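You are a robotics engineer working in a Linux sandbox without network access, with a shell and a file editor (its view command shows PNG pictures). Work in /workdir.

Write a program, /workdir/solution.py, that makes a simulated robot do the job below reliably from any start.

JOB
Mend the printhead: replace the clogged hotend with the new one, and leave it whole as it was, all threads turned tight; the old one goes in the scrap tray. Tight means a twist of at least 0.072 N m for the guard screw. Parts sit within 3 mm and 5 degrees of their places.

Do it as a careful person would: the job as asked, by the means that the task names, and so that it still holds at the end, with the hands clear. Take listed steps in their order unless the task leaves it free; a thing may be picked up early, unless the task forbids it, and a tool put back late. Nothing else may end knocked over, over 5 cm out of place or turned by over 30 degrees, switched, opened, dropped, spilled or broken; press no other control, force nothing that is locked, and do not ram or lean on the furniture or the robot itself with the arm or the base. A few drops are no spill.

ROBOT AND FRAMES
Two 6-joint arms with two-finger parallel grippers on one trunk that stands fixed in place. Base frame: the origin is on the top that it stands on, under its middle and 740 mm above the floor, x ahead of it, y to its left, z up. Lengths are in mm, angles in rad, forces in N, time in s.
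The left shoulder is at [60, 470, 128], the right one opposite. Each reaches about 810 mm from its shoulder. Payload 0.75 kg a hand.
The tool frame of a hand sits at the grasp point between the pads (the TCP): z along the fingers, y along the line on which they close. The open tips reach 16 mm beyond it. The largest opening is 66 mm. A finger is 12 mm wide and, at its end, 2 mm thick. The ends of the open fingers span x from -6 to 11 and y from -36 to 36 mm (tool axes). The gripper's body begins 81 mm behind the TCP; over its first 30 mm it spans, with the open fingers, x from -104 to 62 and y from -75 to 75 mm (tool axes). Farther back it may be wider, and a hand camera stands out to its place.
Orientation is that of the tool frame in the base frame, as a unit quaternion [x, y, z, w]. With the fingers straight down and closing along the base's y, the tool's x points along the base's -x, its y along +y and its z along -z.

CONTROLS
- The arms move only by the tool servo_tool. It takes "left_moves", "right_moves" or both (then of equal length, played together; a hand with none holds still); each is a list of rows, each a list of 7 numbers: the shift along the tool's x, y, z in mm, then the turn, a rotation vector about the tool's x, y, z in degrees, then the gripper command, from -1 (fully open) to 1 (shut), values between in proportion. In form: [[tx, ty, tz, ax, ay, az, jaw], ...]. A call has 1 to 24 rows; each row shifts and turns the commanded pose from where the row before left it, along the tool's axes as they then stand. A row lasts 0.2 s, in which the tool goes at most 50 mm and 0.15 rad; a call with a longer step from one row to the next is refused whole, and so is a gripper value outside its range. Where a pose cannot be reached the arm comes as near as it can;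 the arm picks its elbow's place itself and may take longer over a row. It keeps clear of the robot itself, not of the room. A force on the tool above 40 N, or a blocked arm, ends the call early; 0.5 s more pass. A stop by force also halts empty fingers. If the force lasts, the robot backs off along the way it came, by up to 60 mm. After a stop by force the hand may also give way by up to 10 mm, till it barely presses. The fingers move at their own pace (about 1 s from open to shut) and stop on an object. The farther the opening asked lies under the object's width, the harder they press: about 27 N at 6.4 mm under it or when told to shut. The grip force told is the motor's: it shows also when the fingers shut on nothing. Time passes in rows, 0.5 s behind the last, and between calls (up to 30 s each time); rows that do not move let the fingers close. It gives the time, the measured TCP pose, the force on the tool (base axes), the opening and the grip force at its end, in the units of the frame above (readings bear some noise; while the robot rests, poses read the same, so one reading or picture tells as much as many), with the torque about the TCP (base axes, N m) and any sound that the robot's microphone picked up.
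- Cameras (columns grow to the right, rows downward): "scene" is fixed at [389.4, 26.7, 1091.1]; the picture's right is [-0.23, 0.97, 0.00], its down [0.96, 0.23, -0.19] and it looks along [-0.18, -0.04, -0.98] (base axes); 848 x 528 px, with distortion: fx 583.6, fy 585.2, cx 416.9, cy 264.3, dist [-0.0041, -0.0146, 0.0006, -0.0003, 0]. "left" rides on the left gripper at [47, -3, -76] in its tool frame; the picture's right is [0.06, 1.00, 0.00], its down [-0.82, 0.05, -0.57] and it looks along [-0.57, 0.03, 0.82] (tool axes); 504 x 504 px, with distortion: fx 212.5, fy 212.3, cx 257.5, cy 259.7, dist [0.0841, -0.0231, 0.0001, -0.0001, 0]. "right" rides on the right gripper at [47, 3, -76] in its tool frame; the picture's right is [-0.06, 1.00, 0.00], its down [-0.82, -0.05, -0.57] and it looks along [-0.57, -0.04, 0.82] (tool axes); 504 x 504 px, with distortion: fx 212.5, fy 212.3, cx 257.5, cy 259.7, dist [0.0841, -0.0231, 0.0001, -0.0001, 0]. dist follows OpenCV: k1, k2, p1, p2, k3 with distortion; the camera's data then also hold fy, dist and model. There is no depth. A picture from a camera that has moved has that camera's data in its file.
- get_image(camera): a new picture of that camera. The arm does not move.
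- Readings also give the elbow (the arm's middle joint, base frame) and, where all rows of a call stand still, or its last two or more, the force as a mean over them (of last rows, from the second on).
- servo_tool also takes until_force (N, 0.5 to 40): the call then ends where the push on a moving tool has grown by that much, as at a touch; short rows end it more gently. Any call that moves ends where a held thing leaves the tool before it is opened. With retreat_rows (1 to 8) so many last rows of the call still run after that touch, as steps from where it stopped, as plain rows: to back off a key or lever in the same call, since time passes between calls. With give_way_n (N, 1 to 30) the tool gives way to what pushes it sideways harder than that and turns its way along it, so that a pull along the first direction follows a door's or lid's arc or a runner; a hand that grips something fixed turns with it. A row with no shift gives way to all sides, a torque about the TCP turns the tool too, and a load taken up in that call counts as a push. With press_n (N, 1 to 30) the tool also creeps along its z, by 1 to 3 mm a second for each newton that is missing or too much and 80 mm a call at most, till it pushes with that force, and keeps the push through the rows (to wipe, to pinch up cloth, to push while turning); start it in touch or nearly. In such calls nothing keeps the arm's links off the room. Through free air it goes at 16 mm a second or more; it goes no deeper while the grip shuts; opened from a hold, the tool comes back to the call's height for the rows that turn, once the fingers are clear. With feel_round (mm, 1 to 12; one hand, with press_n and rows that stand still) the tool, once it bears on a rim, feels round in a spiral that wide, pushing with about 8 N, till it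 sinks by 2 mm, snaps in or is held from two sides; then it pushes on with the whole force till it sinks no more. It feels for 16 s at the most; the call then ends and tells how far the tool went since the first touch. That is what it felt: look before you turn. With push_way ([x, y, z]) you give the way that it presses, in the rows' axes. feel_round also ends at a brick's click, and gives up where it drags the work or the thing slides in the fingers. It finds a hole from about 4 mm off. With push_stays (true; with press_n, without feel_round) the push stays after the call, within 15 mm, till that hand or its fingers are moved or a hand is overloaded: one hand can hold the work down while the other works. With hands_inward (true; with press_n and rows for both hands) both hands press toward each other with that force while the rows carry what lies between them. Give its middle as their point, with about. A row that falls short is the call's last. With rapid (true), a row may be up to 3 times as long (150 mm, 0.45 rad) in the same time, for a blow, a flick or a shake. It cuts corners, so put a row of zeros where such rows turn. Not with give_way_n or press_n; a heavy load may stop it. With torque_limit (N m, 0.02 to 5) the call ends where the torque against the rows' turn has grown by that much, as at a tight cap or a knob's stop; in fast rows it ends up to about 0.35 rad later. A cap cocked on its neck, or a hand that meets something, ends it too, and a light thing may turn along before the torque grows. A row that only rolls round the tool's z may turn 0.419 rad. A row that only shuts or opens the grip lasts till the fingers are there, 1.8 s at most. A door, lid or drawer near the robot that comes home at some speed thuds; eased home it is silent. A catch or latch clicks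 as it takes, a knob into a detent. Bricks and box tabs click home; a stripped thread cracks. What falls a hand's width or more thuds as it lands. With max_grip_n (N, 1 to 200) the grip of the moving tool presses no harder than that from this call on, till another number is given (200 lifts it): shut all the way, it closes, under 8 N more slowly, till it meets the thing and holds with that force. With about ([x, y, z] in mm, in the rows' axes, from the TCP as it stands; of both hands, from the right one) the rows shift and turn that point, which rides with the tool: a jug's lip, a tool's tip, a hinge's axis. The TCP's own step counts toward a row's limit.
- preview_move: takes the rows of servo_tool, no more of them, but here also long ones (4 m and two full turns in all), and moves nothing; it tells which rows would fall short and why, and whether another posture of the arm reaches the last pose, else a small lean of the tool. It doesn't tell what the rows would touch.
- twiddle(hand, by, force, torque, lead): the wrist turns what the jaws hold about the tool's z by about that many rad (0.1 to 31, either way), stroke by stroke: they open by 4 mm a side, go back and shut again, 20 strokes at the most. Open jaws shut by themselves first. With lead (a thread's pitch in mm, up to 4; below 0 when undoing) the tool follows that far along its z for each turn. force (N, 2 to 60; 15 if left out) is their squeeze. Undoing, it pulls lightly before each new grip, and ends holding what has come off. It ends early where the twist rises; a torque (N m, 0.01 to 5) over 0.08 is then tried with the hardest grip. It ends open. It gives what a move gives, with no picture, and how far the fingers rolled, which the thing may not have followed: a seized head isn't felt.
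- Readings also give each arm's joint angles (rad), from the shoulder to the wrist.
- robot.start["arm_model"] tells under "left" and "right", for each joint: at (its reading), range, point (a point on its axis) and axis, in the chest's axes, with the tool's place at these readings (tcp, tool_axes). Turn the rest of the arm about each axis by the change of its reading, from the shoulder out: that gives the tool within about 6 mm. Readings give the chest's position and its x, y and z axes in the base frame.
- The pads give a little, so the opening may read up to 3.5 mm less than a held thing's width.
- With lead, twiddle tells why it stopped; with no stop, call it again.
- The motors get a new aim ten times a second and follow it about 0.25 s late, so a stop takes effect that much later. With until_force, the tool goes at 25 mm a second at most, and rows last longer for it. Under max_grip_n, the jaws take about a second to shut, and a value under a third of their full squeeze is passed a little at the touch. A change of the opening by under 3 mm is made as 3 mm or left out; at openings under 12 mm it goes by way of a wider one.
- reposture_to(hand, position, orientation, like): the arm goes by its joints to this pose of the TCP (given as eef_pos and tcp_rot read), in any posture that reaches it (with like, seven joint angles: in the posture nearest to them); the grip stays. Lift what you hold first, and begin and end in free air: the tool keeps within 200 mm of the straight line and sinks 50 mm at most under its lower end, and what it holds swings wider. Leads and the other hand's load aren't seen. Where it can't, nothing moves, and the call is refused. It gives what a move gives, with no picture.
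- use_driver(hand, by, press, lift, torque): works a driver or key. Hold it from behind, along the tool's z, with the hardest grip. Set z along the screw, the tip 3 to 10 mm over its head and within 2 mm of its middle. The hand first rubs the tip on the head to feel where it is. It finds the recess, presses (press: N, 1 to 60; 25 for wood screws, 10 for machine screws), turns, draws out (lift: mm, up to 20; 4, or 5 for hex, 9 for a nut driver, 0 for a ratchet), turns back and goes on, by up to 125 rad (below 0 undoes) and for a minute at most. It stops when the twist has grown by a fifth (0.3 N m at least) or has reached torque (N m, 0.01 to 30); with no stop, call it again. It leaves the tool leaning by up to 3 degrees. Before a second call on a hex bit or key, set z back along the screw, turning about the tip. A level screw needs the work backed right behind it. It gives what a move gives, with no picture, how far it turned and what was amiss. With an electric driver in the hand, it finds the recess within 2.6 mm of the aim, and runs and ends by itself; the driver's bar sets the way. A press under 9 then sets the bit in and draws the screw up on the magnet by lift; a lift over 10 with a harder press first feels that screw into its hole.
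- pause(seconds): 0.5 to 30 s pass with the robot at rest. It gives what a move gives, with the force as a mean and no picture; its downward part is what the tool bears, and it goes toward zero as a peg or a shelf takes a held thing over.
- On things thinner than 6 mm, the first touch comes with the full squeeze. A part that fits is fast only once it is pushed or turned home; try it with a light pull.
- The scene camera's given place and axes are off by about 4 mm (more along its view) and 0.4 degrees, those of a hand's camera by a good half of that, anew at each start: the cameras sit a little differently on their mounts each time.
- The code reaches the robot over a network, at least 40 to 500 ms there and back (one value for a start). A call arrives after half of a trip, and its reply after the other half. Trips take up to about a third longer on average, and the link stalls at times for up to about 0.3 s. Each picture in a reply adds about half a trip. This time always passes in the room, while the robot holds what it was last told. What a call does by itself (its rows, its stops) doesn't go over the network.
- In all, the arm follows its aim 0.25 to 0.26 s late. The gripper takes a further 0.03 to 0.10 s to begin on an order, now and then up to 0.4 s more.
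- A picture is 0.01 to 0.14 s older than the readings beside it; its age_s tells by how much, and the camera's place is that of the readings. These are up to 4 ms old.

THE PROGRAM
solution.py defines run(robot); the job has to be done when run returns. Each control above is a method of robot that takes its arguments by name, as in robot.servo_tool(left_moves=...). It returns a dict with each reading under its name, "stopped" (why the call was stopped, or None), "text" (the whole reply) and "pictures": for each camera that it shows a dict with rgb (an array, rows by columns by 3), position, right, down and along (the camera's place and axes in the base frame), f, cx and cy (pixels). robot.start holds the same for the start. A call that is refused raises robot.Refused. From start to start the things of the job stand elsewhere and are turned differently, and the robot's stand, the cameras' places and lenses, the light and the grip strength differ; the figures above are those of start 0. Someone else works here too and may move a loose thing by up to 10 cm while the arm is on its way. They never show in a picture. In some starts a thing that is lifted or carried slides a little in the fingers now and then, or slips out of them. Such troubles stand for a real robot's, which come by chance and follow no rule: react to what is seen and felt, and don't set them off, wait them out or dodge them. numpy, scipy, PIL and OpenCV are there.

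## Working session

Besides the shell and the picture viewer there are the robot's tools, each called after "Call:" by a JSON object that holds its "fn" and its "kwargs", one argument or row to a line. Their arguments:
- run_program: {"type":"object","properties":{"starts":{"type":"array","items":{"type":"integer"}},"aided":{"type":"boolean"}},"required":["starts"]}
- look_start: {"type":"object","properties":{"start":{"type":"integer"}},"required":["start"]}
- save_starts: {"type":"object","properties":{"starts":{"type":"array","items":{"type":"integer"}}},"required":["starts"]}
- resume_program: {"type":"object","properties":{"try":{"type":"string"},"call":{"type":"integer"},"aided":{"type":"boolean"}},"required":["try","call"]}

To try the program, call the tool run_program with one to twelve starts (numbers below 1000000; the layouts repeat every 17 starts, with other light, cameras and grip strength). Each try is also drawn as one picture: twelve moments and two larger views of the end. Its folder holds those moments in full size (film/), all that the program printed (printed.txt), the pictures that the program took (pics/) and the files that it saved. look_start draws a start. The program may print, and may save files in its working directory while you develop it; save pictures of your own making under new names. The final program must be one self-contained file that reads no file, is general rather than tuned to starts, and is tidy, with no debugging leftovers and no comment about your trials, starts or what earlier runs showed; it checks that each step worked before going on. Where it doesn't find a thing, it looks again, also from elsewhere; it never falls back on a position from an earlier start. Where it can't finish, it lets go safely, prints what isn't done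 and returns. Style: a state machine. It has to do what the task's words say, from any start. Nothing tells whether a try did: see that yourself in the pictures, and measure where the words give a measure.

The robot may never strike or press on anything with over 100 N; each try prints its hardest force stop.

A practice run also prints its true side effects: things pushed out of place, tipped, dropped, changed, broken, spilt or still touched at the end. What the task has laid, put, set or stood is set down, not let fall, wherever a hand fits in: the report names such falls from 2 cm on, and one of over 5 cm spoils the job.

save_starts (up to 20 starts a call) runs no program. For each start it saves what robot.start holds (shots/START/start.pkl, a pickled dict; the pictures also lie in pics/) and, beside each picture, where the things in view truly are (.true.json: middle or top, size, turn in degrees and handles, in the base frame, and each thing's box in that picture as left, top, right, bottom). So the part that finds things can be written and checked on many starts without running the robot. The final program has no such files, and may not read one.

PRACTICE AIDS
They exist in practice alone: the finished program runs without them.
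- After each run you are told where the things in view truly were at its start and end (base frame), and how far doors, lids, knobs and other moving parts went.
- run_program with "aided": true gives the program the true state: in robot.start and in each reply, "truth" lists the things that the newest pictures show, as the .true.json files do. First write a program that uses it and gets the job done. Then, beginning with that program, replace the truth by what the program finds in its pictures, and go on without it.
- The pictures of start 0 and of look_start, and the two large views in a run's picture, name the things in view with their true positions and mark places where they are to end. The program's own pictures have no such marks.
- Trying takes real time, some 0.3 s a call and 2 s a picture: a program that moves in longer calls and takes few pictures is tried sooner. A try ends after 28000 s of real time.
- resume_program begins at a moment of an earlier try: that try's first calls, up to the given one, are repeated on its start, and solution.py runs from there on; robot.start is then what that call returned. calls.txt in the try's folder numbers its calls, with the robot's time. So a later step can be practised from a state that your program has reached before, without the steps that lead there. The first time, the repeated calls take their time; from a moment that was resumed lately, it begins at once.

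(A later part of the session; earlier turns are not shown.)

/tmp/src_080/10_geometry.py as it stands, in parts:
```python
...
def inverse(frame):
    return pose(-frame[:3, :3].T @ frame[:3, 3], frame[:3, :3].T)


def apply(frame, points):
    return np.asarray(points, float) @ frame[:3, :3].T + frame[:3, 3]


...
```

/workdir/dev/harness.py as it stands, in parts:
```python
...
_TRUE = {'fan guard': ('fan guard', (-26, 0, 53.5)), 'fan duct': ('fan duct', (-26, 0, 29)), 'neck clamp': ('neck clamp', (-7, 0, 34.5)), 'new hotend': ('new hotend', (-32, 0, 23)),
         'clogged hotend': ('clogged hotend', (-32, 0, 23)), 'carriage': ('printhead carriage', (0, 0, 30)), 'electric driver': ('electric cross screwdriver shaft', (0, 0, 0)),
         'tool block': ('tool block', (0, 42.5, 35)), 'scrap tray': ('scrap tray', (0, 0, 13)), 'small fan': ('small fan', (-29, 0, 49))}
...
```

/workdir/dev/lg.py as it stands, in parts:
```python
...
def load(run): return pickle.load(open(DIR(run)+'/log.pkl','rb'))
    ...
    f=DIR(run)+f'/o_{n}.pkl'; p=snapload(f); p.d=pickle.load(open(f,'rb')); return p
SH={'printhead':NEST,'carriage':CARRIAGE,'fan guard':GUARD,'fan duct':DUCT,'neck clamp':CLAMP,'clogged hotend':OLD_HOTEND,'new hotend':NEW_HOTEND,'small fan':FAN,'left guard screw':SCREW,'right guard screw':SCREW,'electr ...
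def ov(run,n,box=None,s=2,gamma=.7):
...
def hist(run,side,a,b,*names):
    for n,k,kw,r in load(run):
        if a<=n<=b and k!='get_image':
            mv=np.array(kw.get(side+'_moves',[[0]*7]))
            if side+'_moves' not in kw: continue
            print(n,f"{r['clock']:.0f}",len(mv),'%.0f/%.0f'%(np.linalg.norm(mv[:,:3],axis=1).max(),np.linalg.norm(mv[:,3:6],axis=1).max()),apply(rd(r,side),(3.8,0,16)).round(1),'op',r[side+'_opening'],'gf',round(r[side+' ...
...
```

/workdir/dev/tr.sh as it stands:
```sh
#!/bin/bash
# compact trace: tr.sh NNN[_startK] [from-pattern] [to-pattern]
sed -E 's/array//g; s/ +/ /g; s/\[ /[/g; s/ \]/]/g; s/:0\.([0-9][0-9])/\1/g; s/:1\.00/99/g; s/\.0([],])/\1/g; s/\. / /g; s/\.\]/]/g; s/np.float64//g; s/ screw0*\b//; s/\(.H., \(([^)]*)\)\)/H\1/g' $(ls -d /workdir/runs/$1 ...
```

```bash
cd /workdir; dev/tr.sh 080_start18 'aim_screws' | grep -E -- "-> (screw_m|guard_gap)|##|land_skirt|aim_screws" | cut -c1-170 | head -30; dev/tr.sh 080_start18 '=== duct_off' '=== clamp_off' | tail -4 | cut -c1-200;  dev/tr.sh 080_start18 '=== new_in' '=== duct_on' | grep "spot fan duct"
```

```text
[630] t=798 > aim_screws 
 -> screw_misses [[1.1, 1.7], [-0.2, 0.5]] h 12.2 -29 0 49 y-90 t0 | -26 1 65 y-90 t0 | -6 32 66 y-146 t0 | -7 -30 66 y36 t0
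 -> screw_misses [[0.6, -0.1], [0.4, -1.3]] h 7.9 -29 0 49 y-90 t0 | -25 -1 61 y-89 t1 | -6 30 62 y-146 t1 | -7 -32 61 y36 t1
 -> screw_misses [[0.3, 0.3], [-0.1, -0.8]] h 8.3 -29 0 49 y-90 t0 | -26 -1 61 y-89 t1 | -7 30 62 y-146 t1 | -7 -31 62 y36 t1
 -> screw_misses [[-0, -0.4], [8.6, 8.8]] h 5.8 -30 0 49 y-90 t0 | -26 -2 59 y-88 t1 | -7 30 60 y-142 t1 | -7 -36 59 y37 t5
 -> screw_misses [[-0.3, 0.1], [8.6, 8.8]] h 6.3 -30 0 49 y-90 t0 | -26 -1 60 y-88 t1 | -7 30 60 y-141 t1 | 49 -100 7 y-11 t180
[663] t=831 > aim_screws 
 -> screw_misses [[1.3, 0.7], [8.6, 8.8]] h 11.7 -30 0 49 y-90 t0 | -26 0 65 y-90 t1 | -6 31 66 y-143 t1 | 49 -100 7 y-11 t180
[672] ## Trouble: a does not hang in the guard
[684] t=856 > aim_screws 
 -> screw_misses [[1, 0.7], [8.6, 8.8]] h 11.8 -30 0 49 y-90 t0 | -26 0 65 y-90 t1 | -6 31 66 y-143 t1 | 49 -100 7 y-11 t180
[693] ## Trouble: a does not hang in the guard
[705] t=881 > aim_screws 
 -> screw_misses [[0.4, 0.8], [8.6, 8.8]] h 11.3 -30 0 49 y-90 t0 | -27 0 65 y-90 t1 | -7 31 65 y-143 t1 | 49 -100 7 y-11 t180
[713] ## Trouble: a does not hang in the guard
[725] t=903 > aim_screws 
 -> screw_misses [[0.4, 0.6], [8.6, 8.8]] h 13.0 -30 0 49 y-90 t0 | -27 0 67 y-90 t1 | -7 31 67 y-143 t1 | 49 -100 7 y-11 t180
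[733] ## Trouble: a does not hang in the guard
[745] t=926 > aim_screws 
 -> screw_misses [[1, 1.1], [8.6, 8.8]] h 11.6 -30 0 49 y-90 t0 | -26 0 65 y-90 t1 | -6 31 66 y-143 t1 | 49 -100 7 y-11 t180
[754] ## Trouble: a does not hang in the guard
[766] t=950 > aim_screws 
 -> screw_misses [[1.5, 1.6], [8.6, 8.8]] h 10.8 -30 0 49 y-90 t0 | -26 1 64 y-90 t1 | -6 32 65 y-143 t1 | 49 -100 7 y-11 t180
[776] ## Trouble: a does not hang in the guard
[798] ## Not done: guard_on, tighten, finish
[798] ## t 992.1 calls 798
[222] obs l [0.6 0.4 0.2 0 0.1 -0.1] print83 carri67 hoten33 clamp88 duct92 fan99 est[153.3 253 63.1] true[161 251 62] y-89.9/-90.0 t0.8/1 H[22.1, 132.5, 78.1]
[224] t=299 > let_go left fan duct 
[229] obs l [-0.8 -0.3 0.2 -0 -0 -0] print87 carri67 hoten45 clamp88 duct98 fan94 est[153.1 253.6 19.1] true[160 252 19] y-90.9/-91.0 t0.2/0 H[21.9, 132.8, 34]
=== clamp_off call 229 t=304
[406] spot fan duct (([128., 211]), 180) est[154.1 210.5 19] true[160 252 19] y89.6/-91.0 t0.0/0
```

```bash
cd /workdir; sed -n 1,58p src/30_shapes.py
```

```text
# --------------------------------------------------------------------------- what the things look like
# The printhead's frame lies on the table under the carriage's middle, x from the nozzle to the motor.
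# Each part is described where it sits in that frame.

POST_X, POST_Y = -7.0, 30.0
HEAD_TOP, RECESS, THREAD = 61.0, 3.3, 4.0
TIP = 16.0


def nest_edges(eye):
    return [outline(rectangle(-71.5, 71.5, -47.5, 47.5, 6), 5.7, 12.5, eye, TEAL),
            outline(hole(rectangle(-67.2, 67.2, -43, 43, 8)), None, 12.5, eye, TEAL),
            outline(rectangle(-80, 80, -65.9, 65.9, 10), 0, 3.7, eye, PALE)]


def carriage_edges(eye):
    rows = [outline(circle(41.1, 0, 7.85, 16), 40.9, 40.9, eye, DARK),
            outline(rectangle(-9.8, -3.9, -12.1, 12.1, 2.5, 1.5), 10.8, None, eye, ORANGE)]
    for side in (1, -1):
        rows += [outline(circle(POST_X, side * 29.9, 2.33, 10), 53.5, 53.5, eye, DARK),
                 cylinder((POST_X, side * 29.9, 15), (POST_X, side * 29.9, 29), 7.05, eye, BRIGHT),
                 outline(rectangle(-9.8, -3.9, *sorted((side * 6.8, side * 12.1)), 1.5, 1.2), None, 27.3, eye, ORANGE)]
    return rows


def post_holes(top, eye, colour):
    return [outline(hole(circle(POST_X, side * POST_Y, 4.25)), None, top, eye, colour) for side in (1, -1)]


def guard_edges(eye):
    return [outline(rectangle(-52, 0, -38, 38, 3.5, 7), 54.3, 57, eye, YELLOW),
            outline(hole(circle(-29, 0, 17.8, 24)), 54.3, 57, eye, YELLOW)]


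def duct_edges(eye):
    ring = rectangle(-52.1, 0.1, -38.1, 38.1, 3.5, 6.5)
    beside_rim = (ring[:, 2] < 0) & (np.abs(ring[:, 1]) < 24)
    return [outline(ring[~beside_rim], 39.4, 43.5, eye, GREEN)] + post_holes(43.5, eye, GREEN)


def fan_edges(eye):
    return [outline(circle(-29, 0, 6.87, 16), 52.5, 52.5, eye, BRIGHT)]


def clamp_edges(eye):
    return [outline(rectangle(-14.1, 0.1, -37.7, 37.7, 2.5, 4), 31.3, 39.5, eye, RED)] + post_holes(39.5, eye, RED)


def hotend_shape(clogged):
    """The new hotend has a blue sock on its block; the clogged one is dark, with orange plastic round its nozzle."""
    def hotend_edges(eye):
        rim = circle(0, 23, 8, 22)
        rim = rim[(((eye[1:] - rim[:, :2]) * rim[:, 2:]).sum(1) > 0) == (eye[0] < 0)]
        radial = np.c_[np.zeros(len(rim)), rim[:, 2:]]
        block = silhouette((-57.6, -44.4, -10.2, 10.2, 11.7, 34), 2.8, eye, DARK if clogged else BLUE, 1.7)
        return [block[np.abs(block[:, 7]) < 0.5] if clogged else block,
```

```bash
cd /workdir; cat > /tmp/a.py <<'E'
from lg import *
import re
for s,side,name in ((26,'left','duct'),(20,'right','duct'),(20,'right','hotend'),(29,'right','electric cross screwdriver')):
    tr=open(f'runs/080_start{s}/trace.txt').read()
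    ns=[int(x) for x in re.findall(r'\[(\d+)\] ## Trouble: (?:stopped.*left the tool|.*slipped)',tr)]
    n=ns[-1] if name=='hotend' else ns[0]
    print('--',s,name,n,re.findall(r'=== (\w+) call',tr[:tr.index(f'[{n}] ##')])[-1]); hist(f'080_start{s}',side,n-9,n+2,*([name,'small fan'] if name=='duct' else [name]))
E
PYTHONPATH=$PYTHONPATH:/workdir/dev python3 /tmp/a.py | cut -c1-200
```

```text
-- 26 duct 221 duct_off
212 299 3 6/1 [158.5  70.7  54.4] op 44.8 gf 28 [ 0  1 -6]   (162, 71, 40, -90, 1) (159, 71, 60, -90, 1)
213 302 16 8/4 [158.4  70.8  57.6] op 44.5 gf 27 [-4  9 -2]   (162, 71, 42, -90, 1) (159, 71, 62, -90, 1)
214 304 3 6/1 [158.1  70.7  59.8] op 44.5 gf 28 [-2  3 -5]   (162, 71, 45, -90, 2) (159, 71, 65, -90, 2)
215 308 16 8/4 [159.   70.4  62.7] op 44.5 gf 26 [-4 10 -1]   (162, 70, 47, -90, 1) (159, 70, 67, -90, 1)
218 311 5 12/1 [158.9  70.7  94.7] op 44.5 gf 28 [ 0 -2 -6]   (162, 71, 79, -90, 1) (159, 70, 99, -89, 1)
221 316 9 29/1 [192.6 191.1  81.1] op 39.0 gf 27 [ 0 -1  4] thud  (283, 179, 18, -64, 62) (193, 191, 79, -90, 3)
222 317 1 2/0 [192.7 191.1  80.6] op 39.0 gf 27 [0 0 3]   (283, 179, 18, -64, 62) (193, 191, 79, -90, 3)
-- 20 duct 248 duct_off
239 429 2 0/0 [  93.1 -125.4   46.5] op 44.6 gf 27 [-1  0  5]   (88, -120, 29, 91, 0) (91, -120, 49, 91, 0)
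240 434 16 8/4 [  92.4 -126.9   50.4] op 44.5 gf 27 [ 0 -9 -5]   (88, -121, 32, 90, 2) (90, -121, 53, 90, 2)
241 435 3 7/1 [  92.3 -127.1   52.5] op 44.5 gf 27 [ -1   3 -11]   (88, -121, 34, 90, 2) (90, -121, 54, 90, 2)
242 439 16 11/4 [  93.3 -125.8   56.9] op 44.5 gf 27 [ 0 -8 -1]   (89, -119, 39, 90, 3) (91, -120, 59, 90, 3)
243 441 2 9/1 [  92.9 -125.6   59.4] op 44.5 gf 28 [-1  0 -6]   (88, -119, 41, 90, 3) (90, -120, 61, 90, 3)
244 442 3 2/0 [  93.1 -125.2   65.9] op 44.5 gf 26 [ 1  1 -6]   (89, -119, 47, 90, 3) (91, -120, 68, 90, 3)
247 447 5 8/0 [  93.5 -125.8  103.4] op 0.0 gf 20 [-1  1  0]  stopped in row 5 ( (187, -89, 24, 113, 167) (195, -124, 5, 88, 180)
250 451 1 0/0 [  94.1 -125.7  103.4] op 0.0 gf 20 [1 2 0]   (187, -89, 24, 113, 167) (195, -124, 5, 88, 180)
-- 20 hotend 389 new_in
381 678 4 12/1 [200.6   2.4   9.8] op 38.0 gf 0 [0 1 4]   (200, 10, 11, 134, 0) (182, 225, 15, -30, 0)
382 680 4 22/2 [201.    2.9  10. ] op 38.0 gf 0 [0 1 4]   (200, 10, 11, 134, 0) (182, 225, 15, -30, 0)
383 682 4 22/2 [200.7   3.6   9.1] op 38.0 gf 0 [0 1 3]   (200, 10, 11, 134, 0) (182, 225, 15, -30, 0)
384 683 2 0/0 [200.7   3.5   8.6] op 21.1 gf 27 [-1 -1  5]   (200, 10, 11, 134, 0) (182, 225, 15, -30, 0)
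385 685 3 23/1 [199.4   0.2  38.4] op 22.0 gf 0 [ 1  1 -6]   (198, 6, 12, 134, 1) (182, 225, 15, -30, 0)
388 689 9 20/5 [199.2   0.1  44.4] op 0.0 gf 21 [ -4 -11   0]  stopped in row 1 ( (211, -4, 11, 126, 85) (182, 225, 15, -30, 0)
391 692 1 0/0 [199.9   2.   45.8] op 0.0 gf 21 [ 0 -2 -2]   (211, -4, 11, 126, 85) (182, 225, 15, -30, 0)
-- 29 electric cross screwdriver 740 take_driverTraceback (most recent call last):
  File "/tmp/a.py", line 7, in <module>
    print('--',s,name,n,re.findall(r'=== (\w+) call',tr[:tr.index(f'[{n}] ##')])[-1]); hist(f'080_start{s}',side,n-9,n+2,*([name,'small fan'] if name=='duct' else [name]))
                                                                                       ~~~~^^^^^^^^^^^^^^^^^^^^^^^^^^^^^^^^^^^^^^^^^^^^^^^^^^^^^^^^^^^^^^^^^^^^^^^^^^^^^^^^
  File "/workdir/dev/lg.py", line 39, in hist
    print(n,f"{r['clock']:.0f}",len(mv),'%.0f/%.0f'%(np.linalg.norm(mv[:,:3],axis=1).max(),np.linalg.norm(mv[:,3:6],axis=1).max()),apply(rd(r,side),(3.8,0,16)).round(1),'op',r[side+'_opening'],'gf',round(r[side+'_gripper_force']),np.round(r[side+'_contact_force']).astype(int),r.get('heard') or '',(r['stopped'] or '')[:18],*[(*map(int,t['centre']),int(t['yaw']),t['tilt']) for t in r.get('truth',[]) if 'centre' in t and any(m in t['name'] for m in names)])
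                                                                                                                                                                                                                                                                                                                                                                 ~^^^^^^^
KeyError: 'yaw'
```

```bash
cd /workdir; cat > /tmp/a.py <<'E'
from lg import *
import re
for run in sorted(glob.glob('runs/079*')+glob.glob('runs/080*')):
    ns=sorted(int(re.findall(r'o_(\d+)',f)[0]) for f in glob.glob(run+'/o_*.pkl'))
    L={n:r for n,k,kw,r in pickle.load(open(run+'/log.pkl','rb'))}
    out=[]; last=-99
    for n in ns:
        d=pickle.load(open(f'{run}/o_{n}.pkl','rb')); t=d['before']['things']['fan duct']
        if t['on'] and t['on'][0]=='arm' and 'fan duct' in d['drawn']:
            F=inverse(d['placed']['fan duct'])@d['tool']; op=L[n-1][d['side']+'_opening']
            tips=apply(F,[(2.5,22,16),(2.5,-22,16)]); tips=tips[np.argsort(tips[:,0])]
            out.append(('| ' if n-last>60 else '')+'%.1f/%.1f'%(tips[0,2],tips[1,2])+(' (%.1f v%.0f)'%(op,tips[:,1].mean()) if n-last>60 else '')); last=n
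    print(run[5:],*out[:12])
E
PYTHONPATH=$PYTHONPATH:/workdir/dev python3 /tmp/a.py | cut -c1-200
```

```text
079_start17 | 44.0/44.1 (44.5 v-2) 44.2/44.0 44.2/44.4 | 41.1/44.0 (44.8 v-2) 40.7/44.0 40.7/44.0 40.6/44.1
079_start19 | 43.7/44.0 (44.4 v0) 43.6/44.1 43.4/43.7 | 43.9/43.6 (44.4 v-1) 43.9/43.6 43.8/43.6 44.2/44.1 43.6/43.7
079_start23 | 43.7/44.0 (44.4 v-2) 44.3/44.4 44.3/44.5 44.4/44.6 | 43.9/43.9 (44.4 v-1) 43.8/43.8 43.8/43.7 43.6/43.8
079_start24 | 42.5/44.3 (44.8 v-2) 42.5/44.3 42.7/44.4 | 40.5/43.8 (44.8 v-0) 40.1/43.7 40.0/43.6 40.4/43.5
079_start25 | 43.5/44.0 (44.4 v-2) 43.5/44.0 43.5/44.0 43.4/44.0 43.7/44.2 | 42.8/44.0 (44.6 v-1) 42.6/43.7 42.5/43.8 42.4/43.9
079_start27
080_start18 | 43.4/43.9 (44.3 v-2) 43.8/44.1 43.7/44.3 | 41.0/41.9 (45.0 v-3) 40.4/42.9 42.3/44.1 42.4/44.3
080_start20 | 44.0/45.3 (44.5 v-2)
080_start21 | 43.8/44.3 (44.4 v-2) 42.7/44.4 40.3/41.9 41.9/43.5
080_start22 | 44.0/44.0 (44.4 v-2) 44.1/44.0 44.0/44.1 | 43.2/44.0 (44.4 v-1) 43.8/44.3 43.7/44.4 43.6/44.4
080_start26 | 43.4/43.8 (44.5 v-2) 43.3/43.5
080_start28 | 43.5/43.8 (44.4 v-2) 43.8/43.8 43.6/43.9
080_start29 | 44.1/43.9 (44.5 v-2) 43.8/43.9 44.2/43.9 | 43.7/44.3 (44.5 v-2) 43.7/44.2 43.5/44.1 43.3/44.1
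080_start30 | 43.6/44.7 (44.5 v-1) 43.7/44.8 43.6/44.9 | 44.2/44.4 (44.5 v-3) 44.1/44.3 44.1/44.2 43.9/44.2 43.4/43.8
080_start31 | 43.6/43.7 (44.4 v-2) 43.5/43.8 44.1/43.5 | 42.0/43.9 (44.9 v-1) 42.1/44.1 41.8/43.9 41.8/43.8
080_start32 | 45.4/45.5 (44.4 v-1) 45.5/45.5 45.6/45.6 | 44.1/44.2 (44.4 v-3) 44.1/44.1 44.0/44.0 44.0/43.9
080_start33 | 43.2/43.9 (44.5 v-2) 43.3/43.9 44.2/44.3 | 43.2/43.8 (44.7 v-3) 43.2/43.8 43.3/43.8 43.3/43.7
080_start44 | 43.5/44.1 (44.5 v-1) 43.5/44.1 43.7/44.2 | 44.1/44.4 (44.5 v-3) 44.1/44.1 43.9/44.2 43.8/44.0
```

```bash
cd /workdir; cat > /tmp/a.py <<'E'
from lg import *
def sh(run,side,a,b,name):
    print(run)
    for n,k,kw,r in load(run):
        if a<=n<=b and side+'_opening' in r:
            print(' ',n,k[:5],len(kw.get(side+'_moves',[])),'%.1f'%r['clock'],np.round(r[side+'_eef_pos']),r[side+'_opening'],r[side+'_gripper_force'],r.get('heard') or '',[(t['centre'],t.get('tilt')) for t in r.get('truth',[]) if name in t['name'] and 'centre' in t][:1])
sh('080_start20','right',384,390,'new hot')
sh('080_start26','left',218,223,'duct')
sh('080_start29','right',733,741,'electric cross screwdriver')
# all readings where a held thing's grip force is low
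for run in sorted(glob.glob('runs/079*')+glob.glob('runs/080*')):
    L=pickle.load(open(run+'/log.pkl','rb'))
    for side in ('left','right'):
        jaw=-1; prev=None; out=[]
        for n,k,kw,r in L:
            if side+'_moves' in kw: 
                pj=jaw; jaw=kw[side+'_moves'][-1][6]
                if jaw!=pj: prev=None
            if side+'_opening' in r:
                cur=(r[side+'_opening'],r[side+'_gripper_force'])
                if jaw==1 and prev and prev[0]>5 and prev[1]>18 and (cur[1]<12 or abs(cur[0]-prev[0])>0.7): out.append((n,prev,cur))
                prev=cur
        if out: print(run[5:],side,*out[:5])
E
PYTHONPATH=$PYTHONPATH:/workdir/dev python3 /tmp/a.py | cut -c1-220
```

```text
080_start20
  384 servo 2 683.4 [200.   2.  25.] 21.1 26.7  [([200.0, 10.0, 11.0], 0)]
  385 servo 3 685.0 [199.  -1.  55.] 22.0 0.0  [([198.0, 6.0, 12.0], 1)]
  386 pause 0 686.5 [199.  -0.  56.] 0.0 21.4  [([211.0, -4.0, 11.0], 85)]
  388 servo 9 688.7 [198.  -1.  61.] 0.0 21.2  [([211.0, -4.0, 11.0], 85)]
  389 repos 0 689.9 [199.   1.  62.] 0.0 21.3  [([211.0, -4.0, 11.0], 85)]
  390 servo 0 691.1 [199.   1.  62.] 0.0 21.4  [([211.0, -4.0, 11.0], 85)]
080_start26
  218 servo 5 310.7 [159.  67. 111.] 44.5 27.6  [([162.0, 71.0, 79.0], 1)]
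  219 pause 0 311.9 [159.  67. 111.] 44.5 27.4  [([162.0, 71.0, 80.0], 1)]
  221 servo 9 315.5 [192. 188.  97.] 39.0 26.9 thud [([283.0, 179.0, 18.0], 62)]
  222 servo 1 316.6 [193. 188.  97.] 39.0 26.9  [([283.0, 179.0, 18.0], 62)]
  223 servo 0 317.4 [193. 188.  97.] 39.0 27.1  [([283.0, 179.0, 18.0], 62)]
080_start29
  734 servo 4 1310.1 [177. 152. 242.] 41.5 33.0  [([180.0, 149.0, 240.0], 0)]
  735 pause 0 1311.6 [177. 152. 242.] 41.5 33.3  [([180.0, 149.0, 240.0], 0)]
  737 servo 15 1316.4 [ 127. -245.  337.] 41.5 32.6  [([131.0, -244.0, 340.0], 35)]
  738 servo 0 1320.0 [ 127. -246.  336.] 41.5 32.6  [([131.0, -245.0, 339.0], 35)]
  739 servo 13 1324.1 [163. -13. 313.] 0.0 25.8 thud, thud, click [([118.0, -46.0, 28.0], 90)]
  740 repos 0 1325.3 [161. -12. 313.] 0.0 26.0  [([118.0, -46.0, 28.0], 90)]
  741 servo 0 1326.5 [161. -12. 313.] 0.0 26.0  [([118.0, -46.0, 28.0], 90)]
079_start23 left (210, (44.4, 32.8), (0.0, 17.6))
080_start20 right (247, (44.5, 26.9), (0.0, 19.7)) (385, (21.1, 26.7), (22.0, 0.0))
080_start26 left (188, (51.0, 27.6), (52.0, 0.5)) (221, (44.5, 27.4), (39.0, 26.9))
080_start29 right (739, (41.5, 32.6), (0.0, 25.8))
```

```bash
cd /workdir; ls; wc -l src/*.py; ls dev
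```

```text
__pycache__
dev
pics
runs
shots
show.py
solution.py
src
start0
    98 src/10_geometry.py
   345 src/20_vision.py
   167 src/30_shapes.py
   319 src/40_arm.py
   340 src/50_bench.py
   972 src/60_job.py
  2241 total
ba0.py
ba_f.py
base0.py
crop.py
dbg.py
dims.py
dry.py
drym.py
e1.py
e10.py
e11.py
e12.py
e13.py
e14.py
e15.py
e16.py
e17.py
e18.py
e19.py
e2.py
e20.py
e21.py
e22.py
e23.py
e24.py
e25.py
e26.py
e27.py
e28.py
e29.py
e3.py
e30.py
e31.py
e32.py
e33.py
e34.py
e35.py
e36.py
e37.py
e38.py
e39.py
e4.py
e40.py
e41.py
e42.py
e43.py
e44.py
e45.py
e5.py
e6.py
e7.py
e8.py
e9.py
ed.py
f_hot.py
harness.py
hs.py
ik.py
kin.py
lay.py
lg.py
mk.sh
old
plot.py
reobs.py
scal.py
slide.py
sn.py
srch.py
st.sh
sv.py
tr.sh
vis0.py
why.py
x.py
```

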